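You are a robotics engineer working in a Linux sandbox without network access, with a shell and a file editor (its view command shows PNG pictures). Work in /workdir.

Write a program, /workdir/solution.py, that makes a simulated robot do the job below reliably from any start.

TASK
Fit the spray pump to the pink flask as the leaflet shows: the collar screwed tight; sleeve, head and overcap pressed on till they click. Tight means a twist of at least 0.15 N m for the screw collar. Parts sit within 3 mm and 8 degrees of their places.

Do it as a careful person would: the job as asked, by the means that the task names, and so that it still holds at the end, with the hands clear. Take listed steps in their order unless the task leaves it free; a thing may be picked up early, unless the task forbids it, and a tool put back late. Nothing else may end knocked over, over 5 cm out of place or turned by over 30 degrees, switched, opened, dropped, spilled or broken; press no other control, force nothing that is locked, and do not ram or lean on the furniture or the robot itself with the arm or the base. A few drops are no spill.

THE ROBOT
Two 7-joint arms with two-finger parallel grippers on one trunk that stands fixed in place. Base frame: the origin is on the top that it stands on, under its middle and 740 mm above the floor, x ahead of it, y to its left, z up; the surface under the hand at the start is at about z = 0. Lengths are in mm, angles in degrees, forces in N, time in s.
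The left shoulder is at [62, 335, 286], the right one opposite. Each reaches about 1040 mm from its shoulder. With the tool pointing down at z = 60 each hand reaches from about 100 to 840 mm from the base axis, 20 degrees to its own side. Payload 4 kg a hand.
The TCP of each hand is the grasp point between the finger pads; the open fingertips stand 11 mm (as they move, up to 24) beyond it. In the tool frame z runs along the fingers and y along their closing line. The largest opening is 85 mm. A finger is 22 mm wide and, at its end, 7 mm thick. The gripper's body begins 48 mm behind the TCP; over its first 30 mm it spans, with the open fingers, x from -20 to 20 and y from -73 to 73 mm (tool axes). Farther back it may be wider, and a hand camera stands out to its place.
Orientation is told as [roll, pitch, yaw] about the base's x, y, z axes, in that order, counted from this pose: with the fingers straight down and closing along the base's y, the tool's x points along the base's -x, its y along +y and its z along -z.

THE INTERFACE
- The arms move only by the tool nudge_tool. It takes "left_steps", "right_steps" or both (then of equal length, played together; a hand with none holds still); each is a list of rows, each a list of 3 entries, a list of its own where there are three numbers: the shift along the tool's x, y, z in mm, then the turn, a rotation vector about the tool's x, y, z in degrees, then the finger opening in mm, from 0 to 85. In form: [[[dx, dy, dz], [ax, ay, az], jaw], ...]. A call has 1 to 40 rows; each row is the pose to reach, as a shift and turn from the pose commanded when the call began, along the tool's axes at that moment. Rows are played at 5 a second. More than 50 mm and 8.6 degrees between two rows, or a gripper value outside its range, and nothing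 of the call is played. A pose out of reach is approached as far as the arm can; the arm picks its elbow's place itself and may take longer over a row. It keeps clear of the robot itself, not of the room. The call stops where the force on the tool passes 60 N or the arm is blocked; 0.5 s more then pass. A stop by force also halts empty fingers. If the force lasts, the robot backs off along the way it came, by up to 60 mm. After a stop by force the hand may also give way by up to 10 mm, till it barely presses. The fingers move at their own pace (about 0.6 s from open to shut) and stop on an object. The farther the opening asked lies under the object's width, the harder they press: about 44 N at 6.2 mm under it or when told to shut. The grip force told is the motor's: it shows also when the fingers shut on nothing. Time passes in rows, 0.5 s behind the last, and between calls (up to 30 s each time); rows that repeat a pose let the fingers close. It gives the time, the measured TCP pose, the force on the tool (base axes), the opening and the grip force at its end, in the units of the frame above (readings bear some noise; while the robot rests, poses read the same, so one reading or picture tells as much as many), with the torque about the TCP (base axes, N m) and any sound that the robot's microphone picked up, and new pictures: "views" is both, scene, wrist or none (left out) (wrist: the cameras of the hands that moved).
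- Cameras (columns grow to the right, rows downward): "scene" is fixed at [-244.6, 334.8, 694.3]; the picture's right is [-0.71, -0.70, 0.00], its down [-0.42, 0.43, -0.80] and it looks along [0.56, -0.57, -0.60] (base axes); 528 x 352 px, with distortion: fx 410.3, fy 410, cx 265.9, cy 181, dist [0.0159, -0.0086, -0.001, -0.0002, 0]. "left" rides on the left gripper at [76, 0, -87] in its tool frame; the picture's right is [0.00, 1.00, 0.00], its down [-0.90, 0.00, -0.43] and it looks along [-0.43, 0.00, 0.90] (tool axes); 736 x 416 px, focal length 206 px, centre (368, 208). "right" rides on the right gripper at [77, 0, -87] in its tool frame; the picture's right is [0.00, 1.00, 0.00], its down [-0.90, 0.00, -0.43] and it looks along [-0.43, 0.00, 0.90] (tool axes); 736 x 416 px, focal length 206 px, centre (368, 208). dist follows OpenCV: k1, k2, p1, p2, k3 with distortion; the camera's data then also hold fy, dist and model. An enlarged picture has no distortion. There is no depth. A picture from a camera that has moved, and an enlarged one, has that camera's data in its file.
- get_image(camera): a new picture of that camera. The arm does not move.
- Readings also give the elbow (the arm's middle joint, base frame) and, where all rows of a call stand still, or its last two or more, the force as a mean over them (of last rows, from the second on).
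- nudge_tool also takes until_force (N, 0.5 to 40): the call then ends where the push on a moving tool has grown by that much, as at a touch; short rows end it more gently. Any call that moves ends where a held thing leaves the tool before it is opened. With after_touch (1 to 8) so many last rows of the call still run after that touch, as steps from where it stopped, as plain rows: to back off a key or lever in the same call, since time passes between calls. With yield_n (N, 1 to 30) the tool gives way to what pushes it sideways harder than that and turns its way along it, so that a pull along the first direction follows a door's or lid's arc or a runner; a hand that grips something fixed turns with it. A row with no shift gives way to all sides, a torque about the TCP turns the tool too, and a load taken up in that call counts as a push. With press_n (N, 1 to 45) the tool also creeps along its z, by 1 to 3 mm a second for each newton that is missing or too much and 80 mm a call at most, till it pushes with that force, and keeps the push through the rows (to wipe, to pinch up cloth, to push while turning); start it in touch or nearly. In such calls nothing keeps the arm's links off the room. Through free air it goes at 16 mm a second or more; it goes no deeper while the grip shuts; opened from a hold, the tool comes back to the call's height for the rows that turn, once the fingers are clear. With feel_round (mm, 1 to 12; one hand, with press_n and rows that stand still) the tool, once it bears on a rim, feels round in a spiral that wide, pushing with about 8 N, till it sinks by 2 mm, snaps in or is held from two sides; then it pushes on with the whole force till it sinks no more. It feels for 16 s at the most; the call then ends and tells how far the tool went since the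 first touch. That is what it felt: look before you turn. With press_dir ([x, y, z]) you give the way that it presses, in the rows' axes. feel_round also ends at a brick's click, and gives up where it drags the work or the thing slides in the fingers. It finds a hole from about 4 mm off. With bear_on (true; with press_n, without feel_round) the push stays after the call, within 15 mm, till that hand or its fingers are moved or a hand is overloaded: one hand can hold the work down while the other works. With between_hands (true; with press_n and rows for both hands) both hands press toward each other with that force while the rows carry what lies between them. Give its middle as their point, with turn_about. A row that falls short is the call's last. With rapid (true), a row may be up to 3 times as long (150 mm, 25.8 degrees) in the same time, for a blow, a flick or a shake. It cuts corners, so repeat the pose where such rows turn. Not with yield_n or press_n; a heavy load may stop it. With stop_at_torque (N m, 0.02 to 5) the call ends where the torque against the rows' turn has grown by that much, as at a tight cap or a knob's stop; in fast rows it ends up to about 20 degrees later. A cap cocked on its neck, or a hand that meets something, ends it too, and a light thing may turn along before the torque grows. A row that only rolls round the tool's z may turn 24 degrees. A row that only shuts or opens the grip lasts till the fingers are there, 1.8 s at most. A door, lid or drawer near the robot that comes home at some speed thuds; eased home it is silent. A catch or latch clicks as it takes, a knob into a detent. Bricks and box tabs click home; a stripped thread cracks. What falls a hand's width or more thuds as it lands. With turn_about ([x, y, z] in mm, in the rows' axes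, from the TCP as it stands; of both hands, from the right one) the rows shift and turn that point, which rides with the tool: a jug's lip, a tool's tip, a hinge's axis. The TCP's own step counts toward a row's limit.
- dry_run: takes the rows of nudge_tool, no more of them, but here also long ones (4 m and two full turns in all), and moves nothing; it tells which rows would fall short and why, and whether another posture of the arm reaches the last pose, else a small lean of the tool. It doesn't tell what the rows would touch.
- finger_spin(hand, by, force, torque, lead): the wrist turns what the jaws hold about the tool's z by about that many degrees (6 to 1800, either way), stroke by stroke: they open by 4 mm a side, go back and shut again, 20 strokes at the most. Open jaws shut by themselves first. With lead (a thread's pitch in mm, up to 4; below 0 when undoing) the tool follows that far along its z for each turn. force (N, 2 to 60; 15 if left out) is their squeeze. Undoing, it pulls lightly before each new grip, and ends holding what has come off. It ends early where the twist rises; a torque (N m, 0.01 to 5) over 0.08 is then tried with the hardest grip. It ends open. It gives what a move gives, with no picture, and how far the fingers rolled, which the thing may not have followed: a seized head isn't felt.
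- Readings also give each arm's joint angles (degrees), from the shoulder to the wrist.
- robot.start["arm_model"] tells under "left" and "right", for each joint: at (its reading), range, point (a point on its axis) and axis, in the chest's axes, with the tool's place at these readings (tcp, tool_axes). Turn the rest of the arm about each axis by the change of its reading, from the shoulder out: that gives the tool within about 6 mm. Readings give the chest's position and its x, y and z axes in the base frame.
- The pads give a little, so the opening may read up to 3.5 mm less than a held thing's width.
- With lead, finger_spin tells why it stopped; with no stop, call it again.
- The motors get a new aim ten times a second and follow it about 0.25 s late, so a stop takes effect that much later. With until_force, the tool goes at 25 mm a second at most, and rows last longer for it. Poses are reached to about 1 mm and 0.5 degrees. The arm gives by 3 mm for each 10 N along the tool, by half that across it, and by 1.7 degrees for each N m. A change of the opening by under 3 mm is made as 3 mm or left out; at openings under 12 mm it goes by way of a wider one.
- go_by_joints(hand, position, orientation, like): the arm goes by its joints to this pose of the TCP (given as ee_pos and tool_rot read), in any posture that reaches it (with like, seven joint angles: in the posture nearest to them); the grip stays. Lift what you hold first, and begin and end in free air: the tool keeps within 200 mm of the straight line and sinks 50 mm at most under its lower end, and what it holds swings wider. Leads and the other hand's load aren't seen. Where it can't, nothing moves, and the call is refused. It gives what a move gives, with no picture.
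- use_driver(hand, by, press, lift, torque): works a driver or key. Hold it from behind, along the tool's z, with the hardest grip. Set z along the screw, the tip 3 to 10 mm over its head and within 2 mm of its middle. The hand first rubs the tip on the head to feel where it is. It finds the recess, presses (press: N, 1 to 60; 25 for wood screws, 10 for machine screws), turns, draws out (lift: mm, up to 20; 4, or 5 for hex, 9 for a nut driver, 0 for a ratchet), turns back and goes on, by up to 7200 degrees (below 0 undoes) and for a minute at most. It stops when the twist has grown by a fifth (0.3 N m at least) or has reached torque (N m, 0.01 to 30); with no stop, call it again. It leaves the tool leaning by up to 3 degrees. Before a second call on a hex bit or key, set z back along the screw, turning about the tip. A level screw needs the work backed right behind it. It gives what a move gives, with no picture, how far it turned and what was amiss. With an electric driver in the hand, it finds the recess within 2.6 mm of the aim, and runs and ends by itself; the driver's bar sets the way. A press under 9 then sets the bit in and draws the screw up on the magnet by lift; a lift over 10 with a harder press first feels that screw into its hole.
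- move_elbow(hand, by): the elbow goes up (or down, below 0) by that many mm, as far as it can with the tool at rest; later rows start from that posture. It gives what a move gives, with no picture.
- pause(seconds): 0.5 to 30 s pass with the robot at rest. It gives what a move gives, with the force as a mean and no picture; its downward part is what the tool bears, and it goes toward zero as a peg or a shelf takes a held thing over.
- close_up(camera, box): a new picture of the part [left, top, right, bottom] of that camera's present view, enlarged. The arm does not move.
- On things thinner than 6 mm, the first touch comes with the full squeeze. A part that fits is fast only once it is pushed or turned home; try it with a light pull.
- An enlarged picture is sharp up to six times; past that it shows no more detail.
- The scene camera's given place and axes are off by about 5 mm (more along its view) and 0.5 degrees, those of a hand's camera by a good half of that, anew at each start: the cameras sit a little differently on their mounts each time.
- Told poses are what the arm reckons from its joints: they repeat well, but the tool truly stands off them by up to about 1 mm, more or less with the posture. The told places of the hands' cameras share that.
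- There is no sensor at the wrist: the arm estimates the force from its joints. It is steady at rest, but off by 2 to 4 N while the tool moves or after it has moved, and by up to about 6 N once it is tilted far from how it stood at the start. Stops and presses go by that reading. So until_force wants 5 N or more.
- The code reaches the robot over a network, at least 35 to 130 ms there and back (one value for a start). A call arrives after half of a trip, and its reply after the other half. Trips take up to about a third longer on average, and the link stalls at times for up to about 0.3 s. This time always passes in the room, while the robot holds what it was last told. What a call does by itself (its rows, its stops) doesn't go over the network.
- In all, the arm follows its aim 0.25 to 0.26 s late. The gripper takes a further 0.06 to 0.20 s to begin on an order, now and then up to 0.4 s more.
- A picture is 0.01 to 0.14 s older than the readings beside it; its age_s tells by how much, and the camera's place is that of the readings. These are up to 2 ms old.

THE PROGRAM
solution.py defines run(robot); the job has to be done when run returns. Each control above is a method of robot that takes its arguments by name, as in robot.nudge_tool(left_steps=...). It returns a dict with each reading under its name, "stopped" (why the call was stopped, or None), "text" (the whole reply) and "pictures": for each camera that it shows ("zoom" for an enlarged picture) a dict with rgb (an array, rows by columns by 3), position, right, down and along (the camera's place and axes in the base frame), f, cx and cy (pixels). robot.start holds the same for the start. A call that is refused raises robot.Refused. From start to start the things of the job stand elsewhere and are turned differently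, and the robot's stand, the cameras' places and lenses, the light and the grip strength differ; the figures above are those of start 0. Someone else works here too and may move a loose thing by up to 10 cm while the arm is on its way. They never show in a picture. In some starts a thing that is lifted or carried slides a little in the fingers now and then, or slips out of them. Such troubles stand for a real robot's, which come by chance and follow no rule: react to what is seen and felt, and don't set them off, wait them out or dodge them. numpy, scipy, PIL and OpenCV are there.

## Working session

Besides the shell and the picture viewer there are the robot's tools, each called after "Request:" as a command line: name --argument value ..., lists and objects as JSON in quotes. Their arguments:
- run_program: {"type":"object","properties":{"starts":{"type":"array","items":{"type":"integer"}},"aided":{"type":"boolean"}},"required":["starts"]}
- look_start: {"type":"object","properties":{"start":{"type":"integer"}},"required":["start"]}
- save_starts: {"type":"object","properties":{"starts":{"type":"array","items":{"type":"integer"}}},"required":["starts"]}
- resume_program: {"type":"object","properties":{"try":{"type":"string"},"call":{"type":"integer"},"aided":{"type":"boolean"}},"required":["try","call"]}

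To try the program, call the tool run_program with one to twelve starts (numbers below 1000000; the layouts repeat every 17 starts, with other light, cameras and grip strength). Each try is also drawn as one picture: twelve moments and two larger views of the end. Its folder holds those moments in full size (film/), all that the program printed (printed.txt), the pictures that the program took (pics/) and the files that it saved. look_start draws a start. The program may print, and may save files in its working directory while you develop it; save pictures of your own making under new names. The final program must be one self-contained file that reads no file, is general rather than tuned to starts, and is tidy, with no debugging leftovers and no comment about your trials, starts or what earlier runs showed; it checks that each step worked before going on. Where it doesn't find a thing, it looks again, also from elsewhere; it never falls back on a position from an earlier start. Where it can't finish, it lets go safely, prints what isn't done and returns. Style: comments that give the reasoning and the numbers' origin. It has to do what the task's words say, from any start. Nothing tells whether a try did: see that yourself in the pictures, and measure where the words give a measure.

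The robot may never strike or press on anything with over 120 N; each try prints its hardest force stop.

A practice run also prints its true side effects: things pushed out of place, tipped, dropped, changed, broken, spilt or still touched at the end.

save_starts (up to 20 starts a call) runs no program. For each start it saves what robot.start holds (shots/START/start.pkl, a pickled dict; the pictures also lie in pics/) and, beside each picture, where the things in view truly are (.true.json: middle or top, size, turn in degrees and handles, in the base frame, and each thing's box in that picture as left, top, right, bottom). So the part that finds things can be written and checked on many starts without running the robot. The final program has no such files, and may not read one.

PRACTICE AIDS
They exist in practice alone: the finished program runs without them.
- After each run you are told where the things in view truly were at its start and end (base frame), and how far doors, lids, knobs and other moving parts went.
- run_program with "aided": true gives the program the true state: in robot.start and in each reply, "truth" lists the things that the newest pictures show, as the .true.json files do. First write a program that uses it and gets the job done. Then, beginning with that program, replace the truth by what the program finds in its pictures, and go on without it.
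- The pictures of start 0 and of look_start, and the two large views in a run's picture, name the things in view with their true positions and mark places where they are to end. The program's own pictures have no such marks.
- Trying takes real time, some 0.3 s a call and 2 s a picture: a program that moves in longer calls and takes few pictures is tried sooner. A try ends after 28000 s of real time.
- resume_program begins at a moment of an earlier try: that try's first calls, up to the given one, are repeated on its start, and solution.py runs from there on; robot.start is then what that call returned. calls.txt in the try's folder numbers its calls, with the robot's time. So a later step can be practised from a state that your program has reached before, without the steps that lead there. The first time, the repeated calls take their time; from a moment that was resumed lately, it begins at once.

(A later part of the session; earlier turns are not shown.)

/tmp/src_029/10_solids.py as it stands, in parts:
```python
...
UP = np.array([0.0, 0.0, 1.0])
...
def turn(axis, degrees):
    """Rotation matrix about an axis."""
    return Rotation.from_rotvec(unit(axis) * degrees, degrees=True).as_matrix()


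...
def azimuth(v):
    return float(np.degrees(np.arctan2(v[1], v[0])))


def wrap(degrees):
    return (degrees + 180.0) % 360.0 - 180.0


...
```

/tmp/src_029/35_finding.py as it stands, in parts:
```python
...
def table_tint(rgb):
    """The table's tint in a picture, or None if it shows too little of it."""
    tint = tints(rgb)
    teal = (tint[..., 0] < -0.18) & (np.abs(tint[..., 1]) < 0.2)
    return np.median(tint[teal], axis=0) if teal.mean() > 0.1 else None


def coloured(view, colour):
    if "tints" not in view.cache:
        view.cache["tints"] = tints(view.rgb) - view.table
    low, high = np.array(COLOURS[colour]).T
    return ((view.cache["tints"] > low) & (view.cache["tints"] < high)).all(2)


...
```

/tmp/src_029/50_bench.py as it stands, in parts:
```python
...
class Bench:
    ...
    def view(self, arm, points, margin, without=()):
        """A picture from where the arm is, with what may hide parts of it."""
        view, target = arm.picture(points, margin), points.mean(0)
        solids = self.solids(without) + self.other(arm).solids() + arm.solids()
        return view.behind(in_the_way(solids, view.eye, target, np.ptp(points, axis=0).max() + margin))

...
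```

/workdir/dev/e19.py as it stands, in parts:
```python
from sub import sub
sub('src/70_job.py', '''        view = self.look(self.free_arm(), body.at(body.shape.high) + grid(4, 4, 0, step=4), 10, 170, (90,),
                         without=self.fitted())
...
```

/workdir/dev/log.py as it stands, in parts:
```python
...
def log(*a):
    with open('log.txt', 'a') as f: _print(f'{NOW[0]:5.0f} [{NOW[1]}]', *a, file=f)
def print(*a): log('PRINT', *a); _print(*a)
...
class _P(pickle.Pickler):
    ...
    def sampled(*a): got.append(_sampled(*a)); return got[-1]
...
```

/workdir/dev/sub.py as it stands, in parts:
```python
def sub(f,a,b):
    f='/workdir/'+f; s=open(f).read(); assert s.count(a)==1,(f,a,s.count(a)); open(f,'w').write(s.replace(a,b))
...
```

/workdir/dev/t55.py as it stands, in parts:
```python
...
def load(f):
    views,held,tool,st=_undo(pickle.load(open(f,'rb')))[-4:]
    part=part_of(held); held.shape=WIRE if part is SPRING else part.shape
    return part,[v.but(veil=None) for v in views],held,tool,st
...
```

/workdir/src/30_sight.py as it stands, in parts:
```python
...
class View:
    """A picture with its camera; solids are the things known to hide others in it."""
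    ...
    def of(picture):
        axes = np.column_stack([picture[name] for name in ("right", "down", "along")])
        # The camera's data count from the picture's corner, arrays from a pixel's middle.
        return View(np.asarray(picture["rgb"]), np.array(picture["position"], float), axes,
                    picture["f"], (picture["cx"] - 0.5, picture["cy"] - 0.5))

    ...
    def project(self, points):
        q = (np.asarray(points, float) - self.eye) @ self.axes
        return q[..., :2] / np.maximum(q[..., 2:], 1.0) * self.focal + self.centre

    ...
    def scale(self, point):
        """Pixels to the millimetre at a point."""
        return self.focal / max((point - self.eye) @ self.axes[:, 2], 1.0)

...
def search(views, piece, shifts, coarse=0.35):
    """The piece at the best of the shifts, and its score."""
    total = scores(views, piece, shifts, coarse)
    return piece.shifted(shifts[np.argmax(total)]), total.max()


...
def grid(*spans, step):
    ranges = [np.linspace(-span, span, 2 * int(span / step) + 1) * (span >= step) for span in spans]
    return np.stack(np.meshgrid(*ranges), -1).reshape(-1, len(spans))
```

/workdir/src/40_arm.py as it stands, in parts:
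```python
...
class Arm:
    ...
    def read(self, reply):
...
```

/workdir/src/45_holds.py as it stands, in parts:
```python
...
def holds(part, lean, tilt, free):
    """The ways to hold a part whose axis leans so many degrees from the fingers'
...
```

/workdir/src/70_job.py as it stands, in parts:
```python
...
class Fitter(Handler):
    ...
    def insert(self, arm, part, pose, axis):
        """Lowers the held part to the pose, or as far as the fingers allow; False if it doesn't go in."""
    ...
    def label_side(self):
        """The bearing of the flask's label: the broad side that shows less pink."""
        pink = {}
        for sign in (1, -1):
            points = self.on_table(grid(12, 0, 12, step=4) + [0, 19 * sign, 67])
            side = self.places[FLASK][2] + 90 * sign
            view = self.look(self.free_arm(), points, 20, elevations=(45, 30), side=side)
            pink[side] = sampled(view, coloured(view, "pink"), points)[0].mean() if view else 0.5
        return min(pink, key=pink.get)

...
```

View /workdir/pics/m.png

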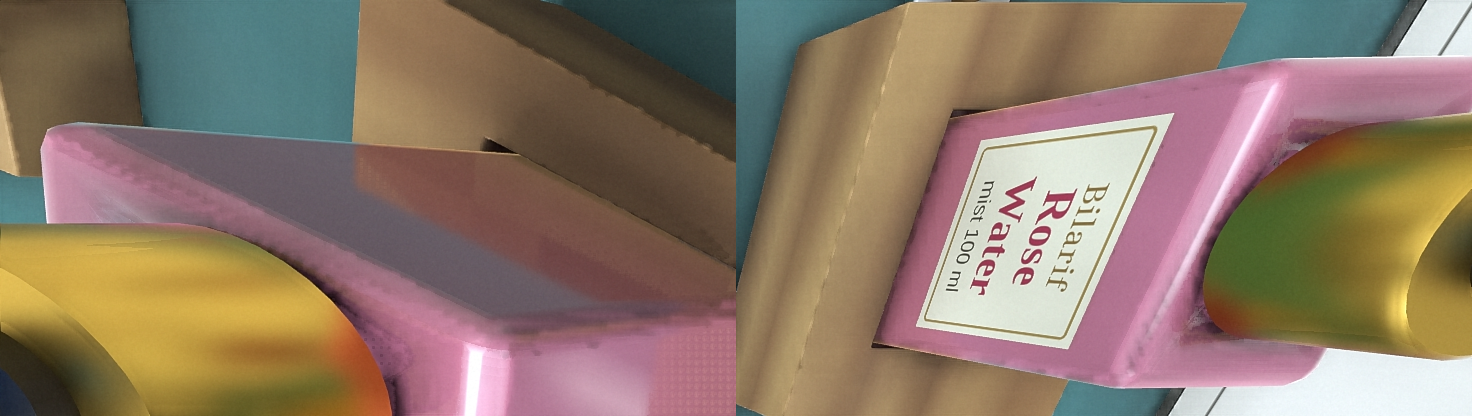

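```bash
cd /workdir; cat dev/lib.py | head -60; cat > dev/t60.py <<'E'
import sys,glob,json,re,os; sys.path.insert(0,'/workdir')
os.environ['OMP_NUM_THREADS']='1'
src=''.join(open(f).read() for f in sorted(glob.glob('/workdir/src/*.py'))); exec(src)
from PIL import Image
for d in sorted(glob.glob('/workdir/runs/0[123]*')):
    if not os.path.exists(d+'/log.txt') or not os.path.isdir(d+'/pics'): continue
    t=open(d+'/log.txt').read()
    if 'label_side' not in t: continue
    m=re.search(r'flask\[([^\]]*)\]',t); x,y,yaw=map(float,m.group(1).split())
    L=int(d.split('start')[1])%17; true=90 if L==7 else 180
    for f in sorted(glob.glob(d+'/pics/*_zoom.json'),key=lambda f:int(os.path.basename(f).split('_')[0]))[-45:]:
        c=json.load(open(f))
        for sign in (1,-1):
            pts=(grid(12,0,12,step=1)+[0,19*sign,67])@turn(UP,yaw).T+[x,y,0]
            v=np.array(c['position'])-pts.mean(0); r=np.linalg.norm(v); el=np.degrees(np.arcsin(v[2]/r))
            if min(abs(r-200),abs(r-300))<3 and min(abs(el-45),abs(el-30))<1.2 and os.path.exists(f[:-4]+'png'):
                c['rgb']=np.array(Image.open(f[:-4]+'png').convert('RGB')); view=View.of(c)
                if not view.holds(view.project(pts)).all(): continue
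                tt=table_tint(view.rgb); 
                if tt is None: continue
                view.table=tt
                side=yaw+90*sign
                g=np.log(view.rgb[...,1]+6.0).astype(np.float32); s=view.scale(pts.mean(0))
                hp=np.abs(g-cv2.GaussianBlur(g,(0,0),s))
                print(d[-12:],os.path.basename(f)[:5],'LABEL' if abs(wrap(side-true))<20 else 'plain','off%4.0f r%.0f'%(wrap(azimuth(v)-side),r),*('%s %.2f'%(k,sampled(view,coloured(view,k),pts)[0].mean()) for k in('pink','white')),'hp %.3f'%sampled(view,hp,pts)[0].mean())
E
python3 dev/t60.py > /tmp/lab.txt 2>&1; wc -l /tmp/lab.txt; sort -k3,3 -k12,12n /tmp/lab.txt | awk '{print}' | head -100
```

```text
import glob, pickle, sys, json, os, time
for f in sorted(glob.glob('/workdir/src/*.py')): exec(compile(open(f).read(), f, 'exec'))
np.set_printoptions(precision=2, suppress=True)
def rundir(run): return run if run.startswith('/') else glob.glob(f'/workdir/runs/{run}')[-1]
def views(run, tag='*'):
    out=[]
    for f in sorted(glob.glob(f'{rundir(run)}/z/*_{tag}.pkl')):
        z=pickle.load(open(f,'rb')); v=View(z['rgb'],z['eye'],z['axes'],z['focal'],z['centre']); v.z=z; t=table_tint(v.rgb); v.table=t if t is not None else np.array([-.35,-.03,4.84]); v.n=int(os.path.basename(f)[:3]); out.append(v)
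    return out
def tr(run): return json.load(open(f'{rundir(run)}/truth.json'))
def bgr(v, k=1, g=0.8):
    im=(255*(np.clip(v.rgb[..., ::-1],0,255)/255.)**g).astype('u1').copy()
    return im if k==1 else cv2.resize(im,None,fx=k,fy=k,interpolation=cv2.INTER_CUBIC if k>1 else cv2.INTER_AREA)
def over(v, solids, k=1, im=None, col=(0,255,0)):
    im=bgr(v,k) if im is None else im
    P=lambda p: tuple(int(x) for x in np.rint(((v.project(p)+.5)*k-.5)*8).clip(-1e5,1e5))
    for s in solids:
        if isinstance(s,Box):
            c=s.corners()
            for i in range(8):
                for b in (1,2,4):
                    if not i&b and min((c[[i,i|b]]-v.eye)@v.axes[:,2])>10: cv2.line(im,P(c[i]),P(c[i|b]),col,1,cv2.LINE_AA,3)
        else:
            t=Trace(v,s,max(0.8,4/v.scale(s.centre)/k))
            for p in t.points: cv2.circle(im,P(p),5,col,-1,cv2.LINE_AA,3)
    return im
def crop(v, im, p, size, k=1):
    c=(v.project(p)+.5)*k; size=(size,size) if np.isscalar(size) else size
    return cv2.getRectSubPix(im,size,(float(c[0]),float(c[1])))
def label(im,t): cv2.putText(im,str(t),(2,12),0,.42,(0,255,255),1,cv2.LINE_AA); return im
def stack(ims, cols):
    H=max(i.shape[0] for i in ims); W=max(i.shape[1] for i in ims)
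    ims=[cv2.copyMakeBorder(i,0,H-i.shape[0],0,W-i.shape[1],0) for i in ims]
    while len(ims)%cols: ims.append(ims[0]*0)
    return np.vstack([np.hstack(ims[i:i+cols]) for i in range(0,len(ims),cols)])
def show(ims, cols): cv2.imwrite('/workdir/pics/m.png', stack(ims, cols))
FIX={'leaflet':LEAFLET,'square spray flask':FLASK,'pump holder':PUMP_HOLDER,'closure holder':CLOSURE_HOLDER}
def world(T):
    out=[]
    for n,m in FIX.items():
        if n in T: out+=m.stood(*T[n]['centre'][:2],T[n]['yaw'])
    return out
RUNS=sorted((os.path.basename(d) for d in glob.glob('/workdir/runs/01[56]_start*')), key=lambda r:int(r.split('start')[1]))
NAMES=dict(zip(['neck seal','pump body','pump spring','pump piston','screw collar','collar sleeve','spray head','spray overcap'],PARTS))
def _undo(x):
    if isinstance(x,dict) and '_cls' in x:
        o=object.__new__(globals()[x['_cls']]); o.__dict__.update({k:_undo(v) for k,v in x.items() if k!='_cls'}); (x['_cls']=='View') and o.__dict__.setdefault('veil',None); return o
    if isinstance(x,list): return [_undo(y) for y in x]
    if isinstance(x,str): return {p.name:p for p in PARTS}.get(x,x)
    return x
def kept(run,pat): return [(os.path.basename(f)[:-4],_undo(pickle.load(open(f,'rb')))) for f in sorted(glob.glob(f'{rundir(run)}/k/{pat}.pkl'))]
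98 /tmp/lab.txt
s/019_start0 680_z LABEL off -30 r200 pink 0.04 white 0.77 hp 0.137
/038_start16 815_z LABEL off   1 r201 pink 0.17 white 0.73 hp 0.150
/030_start40 646_z LABEL off -60 r199 pink 0.04 white 0.84 hp 0.152
/029_start36 604_z LABEL off   0 r201 pink 0.03 white 0.81 hp 0.154
/028_start36 875_z LABEL off   0 r200 pink 0.05 white 0.80 hp 0.156
/028_start40 632_z LABEL off -60 r200 pink 0.04 white 0.84 hp 0.160
/029_start42 758_z LABEL off  -0 r200 pink 0.12 white 0.73 hp 0.160
/037_start61 703_z LABEL off   0 r200 pink 0.06 white 0.83 hp 0.165
/037_start59 687_z LABEL off   0 r199 pink 0.04 white 0.80 hp 0.171
/028_start43 844_z LABEL off  -0 r199 pink 0.05 white 0.82 hp 0.175
/028_start43 779_z LABEL off  -0 r200 pink 0.05 white 0.81 hp 0.178
/029_start47 616_z LABEL off  -0 r201 pink 0.05 white 0.82 hp 0.178
/030_start46 742_z LABEL off  -0 r199 pink 0.05 white 0.80 hp 0.178
/029_start44 633_z LABEL off  -0 r201 pink 0.04 white 0.79 hp 0.181
/035_start43 774_z LABEL off  -1 r200 pink 0.04 white 0.80 hp 0.181
/037_start69 747_z LABEL off -30 r200 pink 0.06 white 0.78 hp 0.181
/030_start43 699_z LABEL off   1 r200 pink 0.05 white 0.78 hp 0.183
/037_start80 727_z LABEL off   0 r200 pink 0.07 white 0.76 hp 0.183
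/027_start11 927_z LABEL off  -0 r200 pink 0.05 white 0.77 hp 0.192
s/019_start2 581_z LABEL off  -0 r200 pink 0.09 white 0.82 hp 0.195
s/038_start2 965_z LABEL off  -0 r200 pink 0.08 white 0.80 hp 0.196
s/038_start8 974_z LABEL off  -0 r199 pink 0.04 white 0.77 hp 0.196
/029_start57 605_z LABEL off -59 r199 pink 0.08 white 0.84 hp 0.197
/028_start38 599_z LABEL off  -0 r201 pink 0.05 white 0.72 hp 0.199
/035_start57 696_z LABEL off -60 r199 pink 0.07 white 0.82 hp 0.203
/028_start37 791_z LABEL off   0 r200 pink 0.04 white 0.78 hp 0.206
/035_start63 770_z LABEL off   0 r200 pink 0.04 white 0.77 hp 0.208
/029_start46 619_z LABEL off   0 r200 pink 0.07 white 0.76 hp 0.210
s/027_start8 794_z LABEL off  -0 r199 pink 0.05 white 0.75 hp 0.211
/035_start70 722_z LABEL off   0 r200 pink 0.06 white 0.82 hp 0.213
/028_start35 669_z LABEL off -30 r199 pink 0.03 white 0.78 hp 0.215
s/019_start3 1419_ LABEL off   1 r202 pink 0.07 white 0.80 hp 0.216
/035_start64 662_z LABEL off   0 r201 pink 0.05 white 0.82 hp 0.220
/029_start45 624_z LABEL off  -1 r199 pink 0.06 white 0.77 hp 0.234
/035_start67 657_z LABEL off   0 r202 pink 0.04 white 0.78 hp 0.238
/027_start12 689_z LABEL off  -0 r201 pink 0.08 white 0.74 hp 0.239
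/027_start10 796_z LABEL off  -0 r201 pink 0.07 white 0.76 hp 0.249
/038_start10 1060_ LABEL off  -1 r201 pink 0.06 white 0.77 hp 0.252
/038_start16 812_z plain off  -0 r201 pink 0.96 white 0.00 hp 0.008
/029_start57 602_z plain off  29 r199 pink 1.00 white 0.00 hp 0.009
/028_start36 872_z plain off   0 r200 pink 1.00 white 0.00 hp 0.010
/035_start57 693_z plain off  29 r200 pink 1.00 white 0.00 hp 0.010
/038_start13 1008_ plain off -30 r199 pink 0.81 white 0.00 hp 0.010
s/019_start1 695_z plain off   1 r199 pink 0.88 white 0.00 hp 0.010
/029_start36 601_z plain off   0 r200 pink 1.00 white 0.00 hp 0.011
/035_start66 688_z plain off -30 r199 pink 0.82 white 0.00 hp 0.011
/035_start70 719_z plain off  -0 r201 pink 1.00 white 0.00 hp 0.011
s/019_start0 677_z plain off  -0 r200 pink 1.00 white 0.00 hp 0.011
/028_start35 666_z plain off   0 r201 pink 1.00 white 0.00 hp 0.012
/028_start43 776_z plain off -30 r201 pink 1.00 white 0.00 hp 0.012
/030_start43 696_z plain off -30 r202 pink 1.00 white 0.00 hp 0.012
/035_start68 681_z plain off  -0 r200 pink 1.00 white 0.00 hp 0.012
/037_start80 724_z plain off  -0 r200 pink 0.65 white 0.00 hp 0.012
/028_start34 636_z plain off  -0 r201 pink 1.00 white 0.00 hp 0.013
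/028_start37 788_z plain off -30 r200 pink 1.00 white 0.00 hp 0.013
/028_start43 841_z plain off -29 r200 pink 1.00 white 0.00 hp 0.013
/029_start46 616_z plain off  -0 r200 pink 0.41 white 0.00 hp 0.013
/029_start51 622_z plain off  -0 r200 pink 0.95 white 0.00 hp 0.013
/035_start43 771_z plain off -31 r201 pink 1.00 white 0.00 hp 0.013
/037_start73 663_z plain off -30 r200 pink 0.68 white 0.00 hp 0.013
/035_start63 766_z plain off  -0 r200 pink 0.78 white 0.00 hp 0.014
/037_start69 744_z plain off   0 r200 pink 1.00 white 0.00 hp 0.014
/037_start71 666_z plain off -29 r200 pink 0.94 white 0.00 hp 0.014
/028_start49 604_z plain off -30 r200 pink 0.92 white 0.00 hp 0.015
/029_start45 621_z plain off  -0 r199 pink 1.00 white 0.00 hp 0.015
/037_start55 738_z plain off -31 r200 pink 0.74 white 0.00 hp 0.015
s/038_start2 962_z plain off  -0 r199 pink 0.94 white 0.00 hp 0.015
s/038_start7 1238_ plain off -60 r200 pink 0.01 white 0.00 hp 0.015
/028_start50 613_z plain off   0 r200 pink 0.87 white 0.00 hp 0.016
/030_start46 739_z plain off   0 r199 pink 0.33 white 0.00 hp 0.016
/037_start59 684_z plain off  -1 r201 pink 0.85 white 0.00 hp 0.016
s/019_start5 602_z plain off  -0 r201 pink 1.00 white 0.00 hp 0.016
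/029_start44 630_z plain off   0 r199 pink 0.85 white 0.00 hp 0.017
/028_start48 613_z plain off  29 r200 pink 0.79 white 0.00 hp 0.018
s/019_start3 1416_ plain off  30 r197 pink 0.99 white 0.00 hp 0.018
/035_start65 699_z plain off  29 r201 pink 0.91 white 0.00 hp 0.019
s/038_start9 893_z plain off -30 r200 pink 0.96 white 0.00 hp 0.019
/028_start40 629_z plain off  30 r200 pink 0.94 white 0.00 hp 0.020
/029_start56 643_z plain off -30 r199 pink 1.00 white 0.00 hp 0.020
/029_start58 663_z plain off -60 r200 pink 0.03 white 0.00 hp 0.020
/037_start54 763_z plain off  29 r201 pink 0.96 white 0.00 hp 0.020
/030_start40 643_z plain off  30 r199 pink 0.94 white 0.00 hp 0.021
/035_start60 697_z plain off -30 r201 pink 0.86 white 0.00 hp 0.021
/035_start64 658_z plain off -30 r199 pink 0.80 white 0.00 hp 0.021
/029_start42 755_z plain off   0 r199 pink 0.92 white 0.00 hp 0.022
/029_start52 686_z plain off   0 r199 pink 1.00 white 0.00 hp 0.022
/027_start10 792_z plain off  -1 r200 pink 0.77 white 0.00 hp 0.023
/028_start38 596_z plain off -30 r199 pink 0.89 white 0.00 hp 0.023
/037_start41 727_z plain off -60 r200 pink 0.18 white 0.00 hp 0.023
/037_start61 700_z plain off   0 r200 pink 0.79 white 0.00 hp 0.023
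/038_start10 1057_ plain off  -1 r200 pink 0.78 white 0.00 hp 0.024
/027_start12 686_z plain off   0 r199 pink 0.70 white 0.00 hp 0.025
/028_start41 740_z plain off -30 r201 pink 0.88 white 0.00 hp 0.025
/029_start47 613_z plain off -30 r199 pink 0.84 white 0.00 hp 0.028
/037_start82 669_z plain off  61 r200 pink 0.25 white 0.02 hp 0.028
/027_start11 923_z plain off   0 r200 pink 0.97 white 0.00 hp 0.031
s/027_start8 791_z plain off   0 r202 pink 1.00 white 0.00 hp 0.034
/035_start67 654_z plain off  -0 r200 pink 0.89 white 0.00 hp 0.035
```

```bash
cd /workdir; cat dev/sub.py; cat > dev/e20.py <<'E'
from sub import *
sub('src/70_job.py','''the broad side that shows less pink."""
        pink = {}''','''the broad side that shows more white.
        Pink would not tell, since at a slant the glass mirrors the table."""
        white = {}''')
sub('src/70_job.py','''            pink[side] = sampled(view, coloured(view, "pink"), points)[0].mean() if view else 0.5
        return min(pink, key=pink.get)''','''            # Three quarters of the label are white, so a side that can't be seen counts half of that.
            white[side] = sampled(view, coloured(view, "white"), points)[0].mean() if view else 0.37
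        return max(white, key=white.get)''')
E
cd dev && python3 e20.py; cd ..; W=230 dev/L 038_start7 860 1240 "dry_run|colour|rehome|YAW"
```

```text
def sub(f,a,b):
    f='/workdir/'+f; s=open(f).read(); assert s.count(a)==1,(f,a,s.count(a)); open(f,'w').write(s.replace(a,b))
def cut(f,a,b,new):
    """replace from the start of a up to (not including) b; b None = end"""
    f='/workdir/'+f; s=open(f).read(); i=s.index(a); j=len(s) if b is None else s.index(b,i); open(f,'w').write(s[:i]+new+s[j:])
 883 [525] survey -> None flask[599.1 -49.95 179.69] walls[601.23 -52.65 180.02] leaflet[560.66 -252.52 175.86] pump holder[806.27 -28.58 186.13] closure holder[378.87 -38.7 179.92]
 904 [533] recognise -> [A(40 0.59 <[446.22 -107.16 2.87] ax[-0.95 -0.32 -0.06]>) A(22 0.47 <[419.9 -116.08 1.01] ax[0.94 0.33 0.08]>)] T[432, -111, 3] tilt94 z[-2, 8] 
 904 [533] examine piston [432.89 -110.77 4 ] -> <[446.22 -107.16 3.8 ] ax[-0.95 -0.32 -0.06]> T[432, -111, 3] tilt94 z[-2, 8] cpu3
 904 [533] pick NONE piston 0 14
 925 [539] sharpen left piston <[446.22 -107.16 3.8 ] ax[-0.95 -0.32 -0.06]> -> <[445.02 -106 3.8 ] ax[-0.95 -0.32 -0.06]> T[432, -111, 3] tilt94 z[-2, 8] 
 940 [549] take piston G(left held<[-16.94 0 16.22] ax[0.87 0 0.5 ]> spin180 open17) RAISED Trouble('the fingers did not close on the piston') T[432, -110, 3] tilt94 z[-3, 8]
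 940 [549] PRINT Trying again, as the fingers did not close on the piston.
 950 [553] withdraw -> None 
 958 [559] recognise -> [A(39 0.59 <[446.03 -106.5 3.2 ] ax[-0.94 -0.32 -0.06]>) A(22 0.46 <[419.94 -115.82 1.55] ax[0.93 0.35 0.06]>)] T[432, -110, 3] tilt94 z[-2, 8] 
 958 [559] examine piston [432.96 -111.59 2.97] -> <[446.03 -106.5 3.8 ] ax[-0.94 -0.32 -0.06]> T[432, -110, 3] tilt94 z[-2, 8] cpu3
 958 [559] pick NONE piston 0 14
 971 [562] sharpen right piston <[446.03 -106.5 3.8 ] ax[-0.94 -0.32 -0.06]> -> <[445.28 -106.38 3.8 ] ax[-0.94 -0.32 -0.06]> T[432, -110, 3] tilt94 z[-2, 8] 
 988 [573] take piston G(right held<[17.39 0 18.99] ax[-0.97 0 0.26]> spin0 open17) -> None w4.1 ([433 -110.5 64.2] t11.3 y19) T[433, -110, 41] tilt94 z[36, 46] 
 991 [575] carry right [72] 45 -> ([299.91 102.39 26.59] t14.7 y60) 
 1000 [581] ! nudge_tool stopped in row 3 (right hand): the force on the tool changed by as much as was asked; the commanded pose now lies on the row's line, as far along as the tool got
 1004 [583] set_down right piston [72] -> None T[296, 103, 3] tilt94 z[-2, 8] 
 1016 [591] recognise -> [A(64 0.75 <[302.69 115.94 3.34] ax[-0.44 -0.89 -0.07]>) A(34 0.53 <[290.88 91.89 1.78] ax[0.44 0.9 0.05]>)] T[296, 103, 3] tilt94 z[-2, 8] 
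 1016 [591] examine piston [299.85 101.82 3.36] -> <[302.69 115.94 3.85] ax[-0.44 -0.89 -0.07]> T[296, 103, 3] tilt94 z[-2, 8] cpu3
 1032 [596] sharpen right piston <[302.69 115.94 3.85] ax[-0.44 -0.89 -0.07]> -> <[302.93 115.46 3.85] ax[-0.44 -0.9 -0.07]> T[296, 103, 3] tilt94 z[-2, 8] 
 1047 [606] take piston G(right held<[25 0 23.] ax[-1 0 -0.]> spin0 open17) RAISED Trouble('the fingers did not close on the piston') T[299, 103, 3] tilt93 z[-3, 8]
 1047 [606] PRINT Trying again, as the fingers did not close on the piston.
 1055 [610] withdraw -> None 
 1063 [616] recognise -> [A(66 0.75 <[312.02 111.18 3.09] ax[-0.61 -0.79 -0.06]>) A(32 0.52 <[295.44 90.5 1.66] ax[0.63 0.77 0.04]>)] T[303, 100, 3] tilt93 z[-2, 8] 
 1063 [616] examine piston [296.49 103.42 2.9 ] -> <[312.02 111.18 3.8 ] ax[-0.61 -0.79 -0.06]> T[303, 100, 3] tilt93 z[-2, 8] 
 1072 [619] sharpen left piston <[312.02 111.18 3.8 ] ax[-0.61 -0.79 -0.06]> -> <[312.02 111.36 3.8 ] ax[-0.61 -0.79 -0.06]> T[303, 100, 3] tilt93 z[-2, 8] 
 1086 [629] ! nudge_tool stopped in row 1 (left hand): the force on the tool passed its limit at 60 N (the readings are from after the stop); the commanded pose is now the measured one
 1086 [629] take piston G(left held<[-25 0 23.] ax[1 0 -0.]> spin180 open17) RAISED Trouble('the fingers did not close on the piston') T[301, 101, 3] tilt93 z[-2, 8]
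 1086 [629] PRINT Trying again, as the fingers did not close on the piston.
 1095 [633] withdraw -> None 
 1102 [639] recognise -> [A(62 0.72 <[309.36 112.81 3.37] ax[-0.58 -0.81 -0.08]>) A(35 0.54 <[293.54 90.83 1.01] ax[0.58 0.81 0.09]>)] T[301, 101, 3] tilt94 z[-3, 8] 
 1102 [639] examine piston [303.45 100.15 2.96] -> <[309.36 112.81 4.1 ] ax[-0.58 -0.81 -0.08]> T[301, 101, 3] tilt94 z[-3, 8] 
 1118 [644] sharpen right piston <[309.36 112.81 4.1 ] ax[-0.58 -0.81 -0.08]> -> <[309.81 112.67 4.1 ] ax[-0.58 -0.81 -0.08]> T[301, 101, 3] tilt94 z[-3, 8] 
 1133 [654] take piston G(right held<[25 0 23.] ax[-1 0 -0.]> spin0 open17) RAISED Trouble('the fingers did not close on the piston') T[303, 100, 3] tilt93 z[-3, 8]
 1133 [654] PRINT Trying again, as the fingers did not close on the piston.
 1141 [658] withdraw -> None 
 1148 [664] recognise -> [A(61 0.72 <[319.71 103.71 3.51] ax[-0.77 -0.64 -0.06]>) A(31 0.51 <[299.16 86.59 1.44] ax[0.77 0.64 0.08]>)] T[309, 94, 3] tilt94 z[-2, 8] 
 1148 [664] examine piston [301.18 101.5 3.01] -> <[319.71 103.71 3.8 ] ax[-0.77 -0.64 -0.06]> T[309, 94, 3] tilt94 z[-2, 8] 
 1166 [670] sharpen right piston <[319.71 103.71 3.8 ] ax[-0.77 -0.64 -0.06]> -> <[320 103.47 3.8 ] ax[-0.76 -0.64 -0.06]> T[309, 94, 3] tilt94 z[-2, 8] 
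 1177 [677] ! nudge_tool stopped in row 2 (right hand): the force on the tool passed its limit at 60 N (the readings are from after the stop); the commanded pose is now the measured one
 1177 [677] take piston G(right held<[25 0 23.] ax[-1 0 -0.]> spin0 open17) RAISED Trouble('the fingers did not close on the piston') T[292, 111, 3] tilt94 z[-2, 8]
 1177 [677] PRINT Trying again, as the fingers did not close on the piston.
 1185 [681] withdraw -> None 
 1192 [687] recognise -> [A(49 0.72 <[295.95 125.05 3.28] ax[-0.41 -0.91 -0.06]>) A(29 0.54 <[284.47 99.62 1.63] ax[0.41 0.91 0.06]>)] T[290, 111, 3] tilt94 z[-2, 8] 
 1192 [687] examine piston [308.97 94.77 2.97] -> <[295.95 125.05 3.82] ax[-0.41 -0.91 -0.06]> T[290, 111, 3] tilt94 z[-2, 8] 
 1208 [692] sharpen right piston <[295.95 125.05 3.82] ax[-0.41 -0.91 -0.06]> -> <[296.18 124.53 3.82] ax[-0.41 -0.91 -0.06]> T[290, 111, 3] tilt94 z[-2, 8] 
 1225 [703] take piston G(right held<[25 0 23.] ax[-1 0 -0.]> spin0 open17) -> None w4.1 ([285.3 100.4 63.6] t3.8 y66) T[290, 112, 42] tilt94 z[38, 47] 
 1231 [705] carry right [108] 22.60 -> ([577.54 -47.25 129.4 ] t89.8 y124) 
```

```bash
cd /workdir; for s in 0 10; do echo == $s; grep -n -B7 -A1 "RAISED Trouble('the fingers did not close" runs/038_start$s/log.txt | grep -v -E "dry_run|colour|recognise|PRINT" | sed -E 's/ +/ /g' | cut -c1-230; done; echo == 4; grep -E "take piston|examine piston|limit at" runs/038_start4/log.txt | sed -E 's/ +/ /g' | cut -c1-230; echo == 2;  grep -B6 -A4 "limit at" runs/038_start2/log.txt | sed -E 's/ +/ /g' | cut -c1-230
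```

```text
== 0
6- 84 [51] calibrate right -> None [-1.52 3.03 1.21 -0.13 0.06 -0.06] rim[299.65 -99.6 108. ] 
7- 113 [79] survey [4] -> None flask[299.38 -99.9 269.56] walls[298.07 -99.45 268.36] leaflet[565.01 -60.1 271.19] pump holder[311.8 134.13 277.4 ] closure holder[ 287.19 -319.68 268.93]
8- seal[237. 128. 6.] piston[321. 65. 23.] overcap[ 376. -172. 19.] sleeve[ 240. -458. 12.] collar[ 232. -343. 12.] head[198. 33. 7.] pump body[298. 199. 92.] spring[ 327. -210. 4.] cpu7
11- 130 [87] examine seal [236.51 128. 6. ] -> <[237.05 129.17 0. ] ax[ 0. -0. 1.]> T[237.0, 129.0, 5.0] tilt0 z[0.0, 10.0] 
12- 141 [93] sharpen right seal <[237.05 129.17 0. ] ax[ 0. -0. 1.]> -> <[236.79 129.5 0. ] ax[0. 0. 1.]> T[237.0, 129.0, 5.0] tilt0 z[0.0, 10.0] 
13: 155 [103] take seal G(right held<[ 0. 0. 28.69] ax[ 0. 0. -1.]> spin348 open32) RAISED Trouble('the fingers did not close on the seal') T[247.0, 74.0, 5.0] tilt0 z[0.0, 10.0]
== 10
63- 472 [258] examine seal [199.16 59.48 4.72] -> <[197.24 58.77 10. ] ax[-0. -0. -1.]> T[199.0, 59.0, 5.0] tilt180 z[0.0, 10.0] 
64- 472 [258] pick NONE seal 0 4.5
65- 472 [258] pick NONE seal 0 1
67- 486 [261] pick NONE seal 90 1
68- 492 [264] sharpen right seal <[197.24 58.77 10. ] ax[-0. -0. -1.]> -> <[198.98 59.44 10. ] ax[-0. -0. -1.]> T[199.0, 59.0, 5.0] tilt180 z[0.0, 10.0] 
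69: 506 [274] take seal G(right held<[-0. 0. 16.4] ax[0. 0. 1.]> spin18 open32) RAISED Trouble('the fingers did not close on the seal') T[252.0, -17.0, 5.0] tilt180 z[0.0, 10.0]
--
86- 662 [373] set_down left seal [36] -> None T[473.0, 268.0, 5.0] tilt180 z[0.0, 10.0] 
89- 668 [379] examine seal [472.93 267.07 4.51] -> <[472.74 267.5 10. ] ax[-0. 0. -1.]> T[473.0, 268.0, 5.0] tilt180 z[0.0, 10.0] 
90- 668 [379] pick NONE seal 0 4.5
91- 668 [379] pick NONE seal 0 1
92- 685 [384] sharpen right seal <[472.74 267.5 10. ] ax[-0. 0. -1.]> -> <[474.06 268. 10. ] ax[ 0. 0. -1.]> T[473.0, 268.0, 5.0] tilt180 z[0.0, 10.0] 
93: 700 [394] take seal G(right held<[-4.61 0. 20.19] ax[-0.87 0. 0.5 ]> spin354 open32) RAISED Trouble('the fingers did not close on the seal') T[475.0, 268.0, 5.0] tilt178 z[0.0, 11.0]
== 4
 604 [366] examine piston [244.38 164.7 23. ] -> <[243.64 165.48 16. ] ax[-0. 0. 1.]> T[244.0, 166.0, 30.0] tilt0 z[16.0, 44.0] 
 634 [384] take piston G(right held<[ 0. 0. 38.17] ax[ 0. 0. -1.]> spin342 open17) -> None w4.0 ([243.8 166.7 91.6] t0.0 y72) T[244.0, 165.0, 67.0] tilt0 z[53.0, 81.0] 
 654 [397] examine piston [261.5 133.5 10. ] -> None T[234.0, 165.0, 22.0] tilt90 z[17.0, 27.0] 
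 741 [463] examine piston [236.62 163.59 23. ] -> <[247.44 165.16 23.45] ax[-1. -0.06 0. ]> T[234.0, 165.0, 22.0] tilt90 z[17.0, 27.0] cpu8
 782 [478] take piston G(right held<[25. 0. 23.] ax[-1. 0. -0.]> spin0 open17) RAISED Trouble('the fingers did not close on the piston') T[234.0, 165.0, 22.0] tilt90 z[17.0, 27.0]
 798 [488] examine piston [233.47 164.26 23.45] -> <[247.27 166.53 23.45] ax[-1. -0.09 0. ]> T[233.0, 166.0, 22.0] tilt90 z[18.0, 26.0] cpu7
 839 [504] take piston G(right held<[25. 0. 23.] ax[-1. 0. -0.]> spin0 open17) RAISED Trouble('the fingers did not close on the piston') T[234.0, 166.0, 22.0] tilt90 z[18.0, 26.0]
 855 [514] examine piston [233.33 165.27 23.45] -> <[247.6 164.86 23.45] ax[-1. -0.09 0. ]> T[234.0, 165.0, 22.0] tilt90 z[17.0, 27.0] cpu8
 892 [527] take piston G(right held<[25. 0. 23.] ax[-1. 0. -0.]> spin0 open17) RAISED Trouble('the fingers did not close on the piston') T[233.0, 166.0, 22.0] tilt90 z[18.0, 26.0]
 908 [537] examine piston [233.66 163.61 23.45] -> <[247.3 166.13 23.45] ax[-1. -0.09 0. ]> T[234.0, 166.0, 22.0] tilt90 z[18.0, 26.0] cpu7
 948 [553] ! nudge_tool stopped in row 1 (right hand): the force on the tool passed its limit at 60 N (the readings are from after the stop); the commanded pose is now the measured one
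 948 [553] take piston G(right held<[25. 0. 23.] ax[-1. 0. -0.]> spin0 open17) RAISED Trouble('the fingers did not close on the piston') T[234.0, 166.0, 22.0] tilt90 z[18.0, 26.0]
 964 [563] examine piston [233.36 164.87 23.45] -> <[247.54 165.18 23.45] ax[-1. -0.08 0. ]> T[234.0, 165.0, 22.0] tilt90 z[17.0, 27.0] cpu8
 1003 [577] take piston G(right held<[25. 0. 23.] ax[-1. 0. -0.]> spin0 open17) RAISED Trouble('the fingers did not close on the piston') T[234.0, 165.0, 22.0] tilt90 z[17.0, 27.0]
 1020 [587] examine piston [233.58 164.11 23.45] -> <[247.63 165.25 23.45] ax[-1. -0.1 0. ]> T[234.0, 165.0, 22.0] tilt90 z[17.0, 27.0] cpu6
 1058 [603] take piston G(right held<[25. 0. 23.] ax[-1. 0. -0.]> spin0 open17) RAISED Trouble('the fingers did not close on the piston') T[234.0, 165.0, 22.0] tilt90 z[18.0, 26.0]
 1074 [613] examine piston [233.69 163.92 23.45] -> <[247.36 166.82 23.45] ax[-1. -0.1 0. ]> T[233.0, 166.0, 22.0] tilt90 z[18.0, 26.0] cpu6
 1109 [626] take piston G(right held<[25. 0. 23.] ax[-1. 0. -0.]> spin0 open17) RAISED Trouble('the fingers did not close on the piston') T[234.0, 163.0, 22.0] tilt90 z[18.0, 26.0]
== 2
 sleeve[ 408. -182. 12.] piston[311. 45. 4.] overcap[ 225. -152. 19.] collar[259. 77. 12.] head[ 190. -283. 18.] cpu7
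 924 [544] recognise -> [A(50 0.63 <[301.82 53.65 0.33] ax[ 0.92 -0.4 -0. ]>) A(29 0.49 <[326.21 42.17 1.8 ] ax[-0.92 0.4 0. ]>)] T[313.0, 47.0, 3.0] tilt94 z[-2.0, 8.0] 
 924 [544] colour 0.51 support 0.63
 924 [544] examine piston [311.28 45.12 4. ] -> <[301.82 53.65 3.45] ax[ 0.92 -0.4 -0. ]> T[313.0, 47.0, 3.0] tilt94 z[-2.0, 8.0] 
 939 [549] sharpen right piston <[301.82 53.65 3.45] ax[ 0.92 -0.4 -0. ]> -> <[300.4 52.16 3.45] ax[ 0.93 -0.38 -0. ]> T[313.0, 47.0, 3.0] tilt94 z[-2.0, 8.0] 
 951 [559] YAW pump piston -171.0 [342.0, 74.0, 3.0] 94
 952 [559] ! nudge_tool stopped in row 1 (right hand): the force on the tool passed its limit at 60 N (the readings are from after the stop); the commanded pose is now the measured one
 952 [560] YAW pump piston 5.0 [357.0, 76.0, 3.0] 94
 954 [560] take piston G(right held<[25. 0. 21.83] ax[-1. 0. -0.]> spin0 open17) -> None w0.0 ([324.6 43.6 63.9] t0.2 y158) T[357.0, 76.0, 3.0] tilt94 z[-2.0, 8.0] 
 954 [561] ! dry_run right hand would fall short: row 15, 16, 17, 18, 19, 20, 21 (row 15: joint 4 at its end (1 is at the shoulder); short by 3.0 mm and 97.0 degrees; another posture of the arm reaches the last pose)
 954 [562] ! dry_run right hand would fall short: row 15, 16 (row 15: joint 4 at its end (1 is at the shoulder); short by 3.0 mm and 93.0 degrees; another posture of the arm reaches the last pose)
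```

```bash
cd /workdir; grep -h -E "take (piston|spring|seal|pump body) G" runs/0{27,28,29,30,35,36,37,38}_*/log.txt | grep -E "tilt(8|9|10)[0-9] " | sed -E 's/ +/ /g; s/RAISED Trouble\(.the fingers/FAIL/; s/^ ?[0-9]+ \[[0-9]+\] take//' | sort | cut -c1-170 | head -70
```

```text
 piston G(left held<[-16.94 0. 16.22] ax[0.87 0. 0.5 ]> spin180 open17) FAIL did not close on the piston') T[432.0, -110.0, 3.0] tilt94 z[-3.0, 8.0]
 piston G(left held<[-25. 0. 23.] ax[ 1. 0. -0.]> spin180 open17) FAIL did not close on the piston') T[301.0, 101.0, 3.0] tilt93 z[-2.0, 8.0]
 piston G(left held<[23.06 0. 17.47] ax[-0.97 0. 0.26]> spin0 open17) -> None w3.8 ([ 190.8 -103.1 62.7] t11.1 y-180) T[185.0, -103.0, 40.0] tilt93 z[34.0, 45.0] 
 piston G(left held<[25. 0. 19.5] ax[-1. 0. -0.]> spin354 open17) -> None w4.1 ([360.1 -41.4 63.9] t5.7 y-124) T[357.0, -50.0, 46.0] tilt97 z[40.0, 53.0] 
 piston G(left held<[25. 0. 21.83] ax[-1. 0. -0.]> spin0 open17) -> None w3.8 ([ 334.5 -180.1 61.8] t0.2 y-60) T[339.0, -189.0, 40.0] tilt93 z[34.0, 45.0] 
 piston G(left held<[25. 0. 21.83] ax[-1. 0. -0.]> spin0 open17) -> None w4.1 ([459.2 348.9 62.1] t0.3 y0) T[468.0, 349.0, 40.0] tilt93 z[35.0, 46.0] 
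 piston G(left held<[26.47 0. 16.55] ax[-0.97 0. 0.26]> spin0 open17) RAISED Trouble('the left hand did not get where it should (the held thing left the tool)') T[376.0, 
 piston G(right held<[ 0. 0. 38.17] ax[ 0. 0. -1.]> spin336 open17) RAISED Trouble('the right hand did not get where it should (the held thing left the tool)') T[243.0, 1
 piston G(right held<[-25. 0. 23.] ax[ 1. 0. -0.]> spin180 open17) -> None w3.6 ([230.3 101.1 81.8] t3.9 y177) T[244.0, 100.0, 60.0] tilt94 z[55.0, 65.0] 
 piston G(right held<[17.39 0. 18.99] ax[-0.97 0. 0.26]> spin0 open17) -> None w4.1 ([ 433. -110.5 64.2] t11.3 y19) T[433.0, -110.0, 41.0] tilt94 z[36.0, 46.0] 
 piston G(right held<[25. 0. 21.83] ax[-1. 0. -0.]> spin0 open17) -> None w0.0 ([324.6 43.6 63.9] t0.2 y158) T[357.0, 76.0, 3.0] tilt94 z[-2.0, 8.0] 
 piston G(right held<[25. 0. 21.83] ax[-1. 0. -0.]> spin0 open17) -> None w3.6 ([357.5 64.6 62.3] t0.4 y88) T[357.0, 75.0, 40.0] tilt94 z[34.0, 45.0] 
 piston G(right held<[25. 0. 23.] ax[-1. 0. -0.]> spin0 open17) -> None w4.1 ([285.3 100.4 63.6] t3.8 y66) T[290.0, 112.0, 42.0] tilt94 z[38.0, 47.0] 
 piston G(right held<[25. 0. 23.] ax[-1. 0. -0.]> spin0 open17) FAIL did not close on the piston') T[233.0, 166.0, 22.0] tilt90 z[18.0, 26.0]
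 piston G(right held<[25. 0. 23.] ax[-1. 0. -0.]> spin0 open17) FAIL did not close on the piston') T[234.0, 163.0, 22.0] tilt90 z[18.0, 26.0]
 piston G(right held<[25. 0. 23.] ax[-1. 0. -0.]> spin0 open17) FAIL did not close on the piston') T[234.0, 165.0, 22.0] tilt90 z[17.0, 27.0]
 piston G(right held<[25. 0. 23.] ax[-1. 0. -0.]> spin0 open17) FAIL did not close on the piston') T[234.0, 165.0, 22.0] tilt90 z[17.0, 27.0]
 piston G(right held<[25. 0. 23.] ax[-1. 0. -0.]> spin0 open17) FAIL did not close on the piston') T[234.0, 165.0, 22.0] tilt90 z[18.0, 26.0]
 piston G(right held<[25. 0. 23.] ax[-1. 0. -0.]> spin0 open17) FAIL did not close on the piston') T[234.0, 166.0, 22.0] tilt90 z[18.0, 26.0]
 piston G(right held<[25. 0. 23.] ax[-1. 0. -0.]> spin0 open17) FAIL did not close on the piston') T[234.0, 166.0, 22.0] tilt90 z[18.0, 26.0]
 piston G(right held<[25. 0. 23.] ax[-1. 0. -0.]> spin0 open17) FAIL did not close on the piston') T[292.0, 111.0, 3.0] tilt94 z[-2.0, 8.0]
 piston G(right held<[25. 0. 23.] ax[-1. 0. -0.]> spin0 open17) FAIL did not close on the piston') T[299.0, 103.0, 3.0] tilt93 z[-3.0, 8.0]
 piston G(right held<[25. 0. 23.] ax[-1. 0. -0.]> spin0 open17) FAIL did not close on the piston') T[303.0, 100.0, 3.0] tilt93 z[-3.0, 8.0]
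 pump body G(left held<[82.14 0. 43.37] ax[-0.97 0. -0.26]> spin12 open31) -> None w20.0 ([409.1 113.9 76.9] t14.8 y-156) T[368.0, 103.0, 52.0] tilt85 z[35.0, 69.0] 
 pump body G(left held<[83.43 0. 19.22] ax[-1. 0. -0.]> spin12 open31) -> None w20.0 ([502.5 41. 66.5] t12.3 y171) T[468.0, 53.0, 43.0] tilt85 z[25.0, 61.0] 
 pump body G(left held<[92. 0. 19.22] ax[-1. 0. -0.]> spin0 open31) -> None w20.8 ([462.4 356.6 66.8] t0.6 y-1) T[510.0, 357.0, 46.0] tilt85 z[28.0, 64.0] 
 pump body G(left held<[92. 0. 19.22] ax[-1. 0. -0.]> spin12 open31) -> None w20.3 ([213.1 220.6 73.6] t13.1 y-101) T[201.0, 177.0, 51.0] tilt84 z[33.0, 68.0] 
 pump body G(left held<[92. 0. 19.22] ax[-1. 0. -0.]> spin12 open31) -> None w20.4 ([408.2 95. 74.8] t13.7 y-179) T[368.0, 99.0, 52.0] tilt84 z[33.0, 71.0] 
 pump body G(right held<[-63.3 0. -11.63] ax[0.87 0. 0.5 ]> spin174 open26) -> None w8.8 ([419.1 -34.8 69.5] t30.4 y131) T[430.0, -44.0, 43.0] tilt85 z[25.0, 62.0] 
 pump body G(right held<[-69.35 0. 20.82] ax[ 1. 0. -0.]> spin198 open31) -> None w9.6 ([385.9 -41.8 68.7] t18.3 y26) T[361.0, -47.0, 51.0] tilt95 z[35.0, 67.0] 
 pump body G(right held<[72.59 0. 63.75] ax[-0.87 0. -0.5 ]> spin354 open31) -> None w20.7 ([332.2 145.4 75.3] t25.3 y154) T[288.0, 162.0, 51.0] tilt85 z[33.0, 70.0] 
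 pump body G(right held<[73.86 0. 41.35] ax[-0.97 0. -0.26]> spin348 open26) -> None w9.2 ([378.7 57.5 76.5] t14.9 y123) T[355.0, 82.0, 53.0] tilt86 z[37.0, 69.0] 
 pump body G(right held<[87.31 0. 40.61] ax[-0.97 0. -0.26]> spin0 open31) -> None w20.8 ([174.5 143.8 73.4] t9.7 y139) T[140.0, 174.0, 52.0] tilt85 z[33.0, 71.0] 
 spring G(left held<[20. 0. 21.92] ax[-1. 0. -0.]> spin0 open16) -> None w6.3 ([206.3 0. 61.6] t0.2 y-131) T[198.0, -9.0, 40.0] tilt89 z[37.0, 44.0] 
 spring G(left held<[20. 0. 21.92] ax[-1. 0. -0.]> spin0 open16) -> None w6.4 ([ 407.9 -195. 61.6] t0.4 y-50) T[416.0, -203.0, 40.0] tilt90 z[37.0, 44.0] 
 spring G(left held<[20. 0. 21.92] ax[-1. 0. -0.]> spin0 open16) -> None w6.5 ([421.2 25.7 62. ] t0.4 y-83) T[422.0, 16.0, 40.0] tilt90 z[35.0, 44.0] 
 spring G(left held<[20. 0. 21.92] ax[-1. 0. -0.]> spin0 open16) -> None w6.5 ([422.7 328.7 62.4] t0.2 y52) T[430.0, 338.0, 41.0] tilt90 z[36.0, 45.0] 
 spring G(right held<[-23.83 0. 21.93] ax[ 1. 0. -0.]> spin180 open11) -> None w5.9 ([385.5 281.5 62.1] t0.0 y37) T[373.0, 272.0, 40.0] tilt90 z[36.0, 44.0] 
 spring G(right held<[-23.83 0. 21.93] ax[ 1. 0. -0.]> spin180 open11) -> None w6.1 ([387.1 282.6 61.5] t0.1 y37) T[374.0, 272.0, 40.0] tilt90 z[36.0, 44.0] 
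 spring G(right held<[-23.83 0. 21.93] ax[ 1. 0. -0.]> spin180 open11) -> None w6.4 ([387.7 281.2 62.3] t0.1 y36) T[374.0, 272.0, 40.0] tilt88 z[36.0, 45.0] 
 spring G(right held<[20. 0. 21.92] ax[-1. 0. -0.]> spin0 open16) -> None w6.2 ([378.6 57. 61.8] t0.2 y15) T[389.0, 60.0, 40.0] tilt90 z[37.0, 44.0] 
 spring G(right held<[20. 0. 21.92] ax[-1. 0. -0.]> spin0 open16) -> None w6.5 ([297.5 136.8 62. ] t0.3 y83) T[299.0, 148.0, 40.0] tilt90 z[36.0, 45.0] 
```

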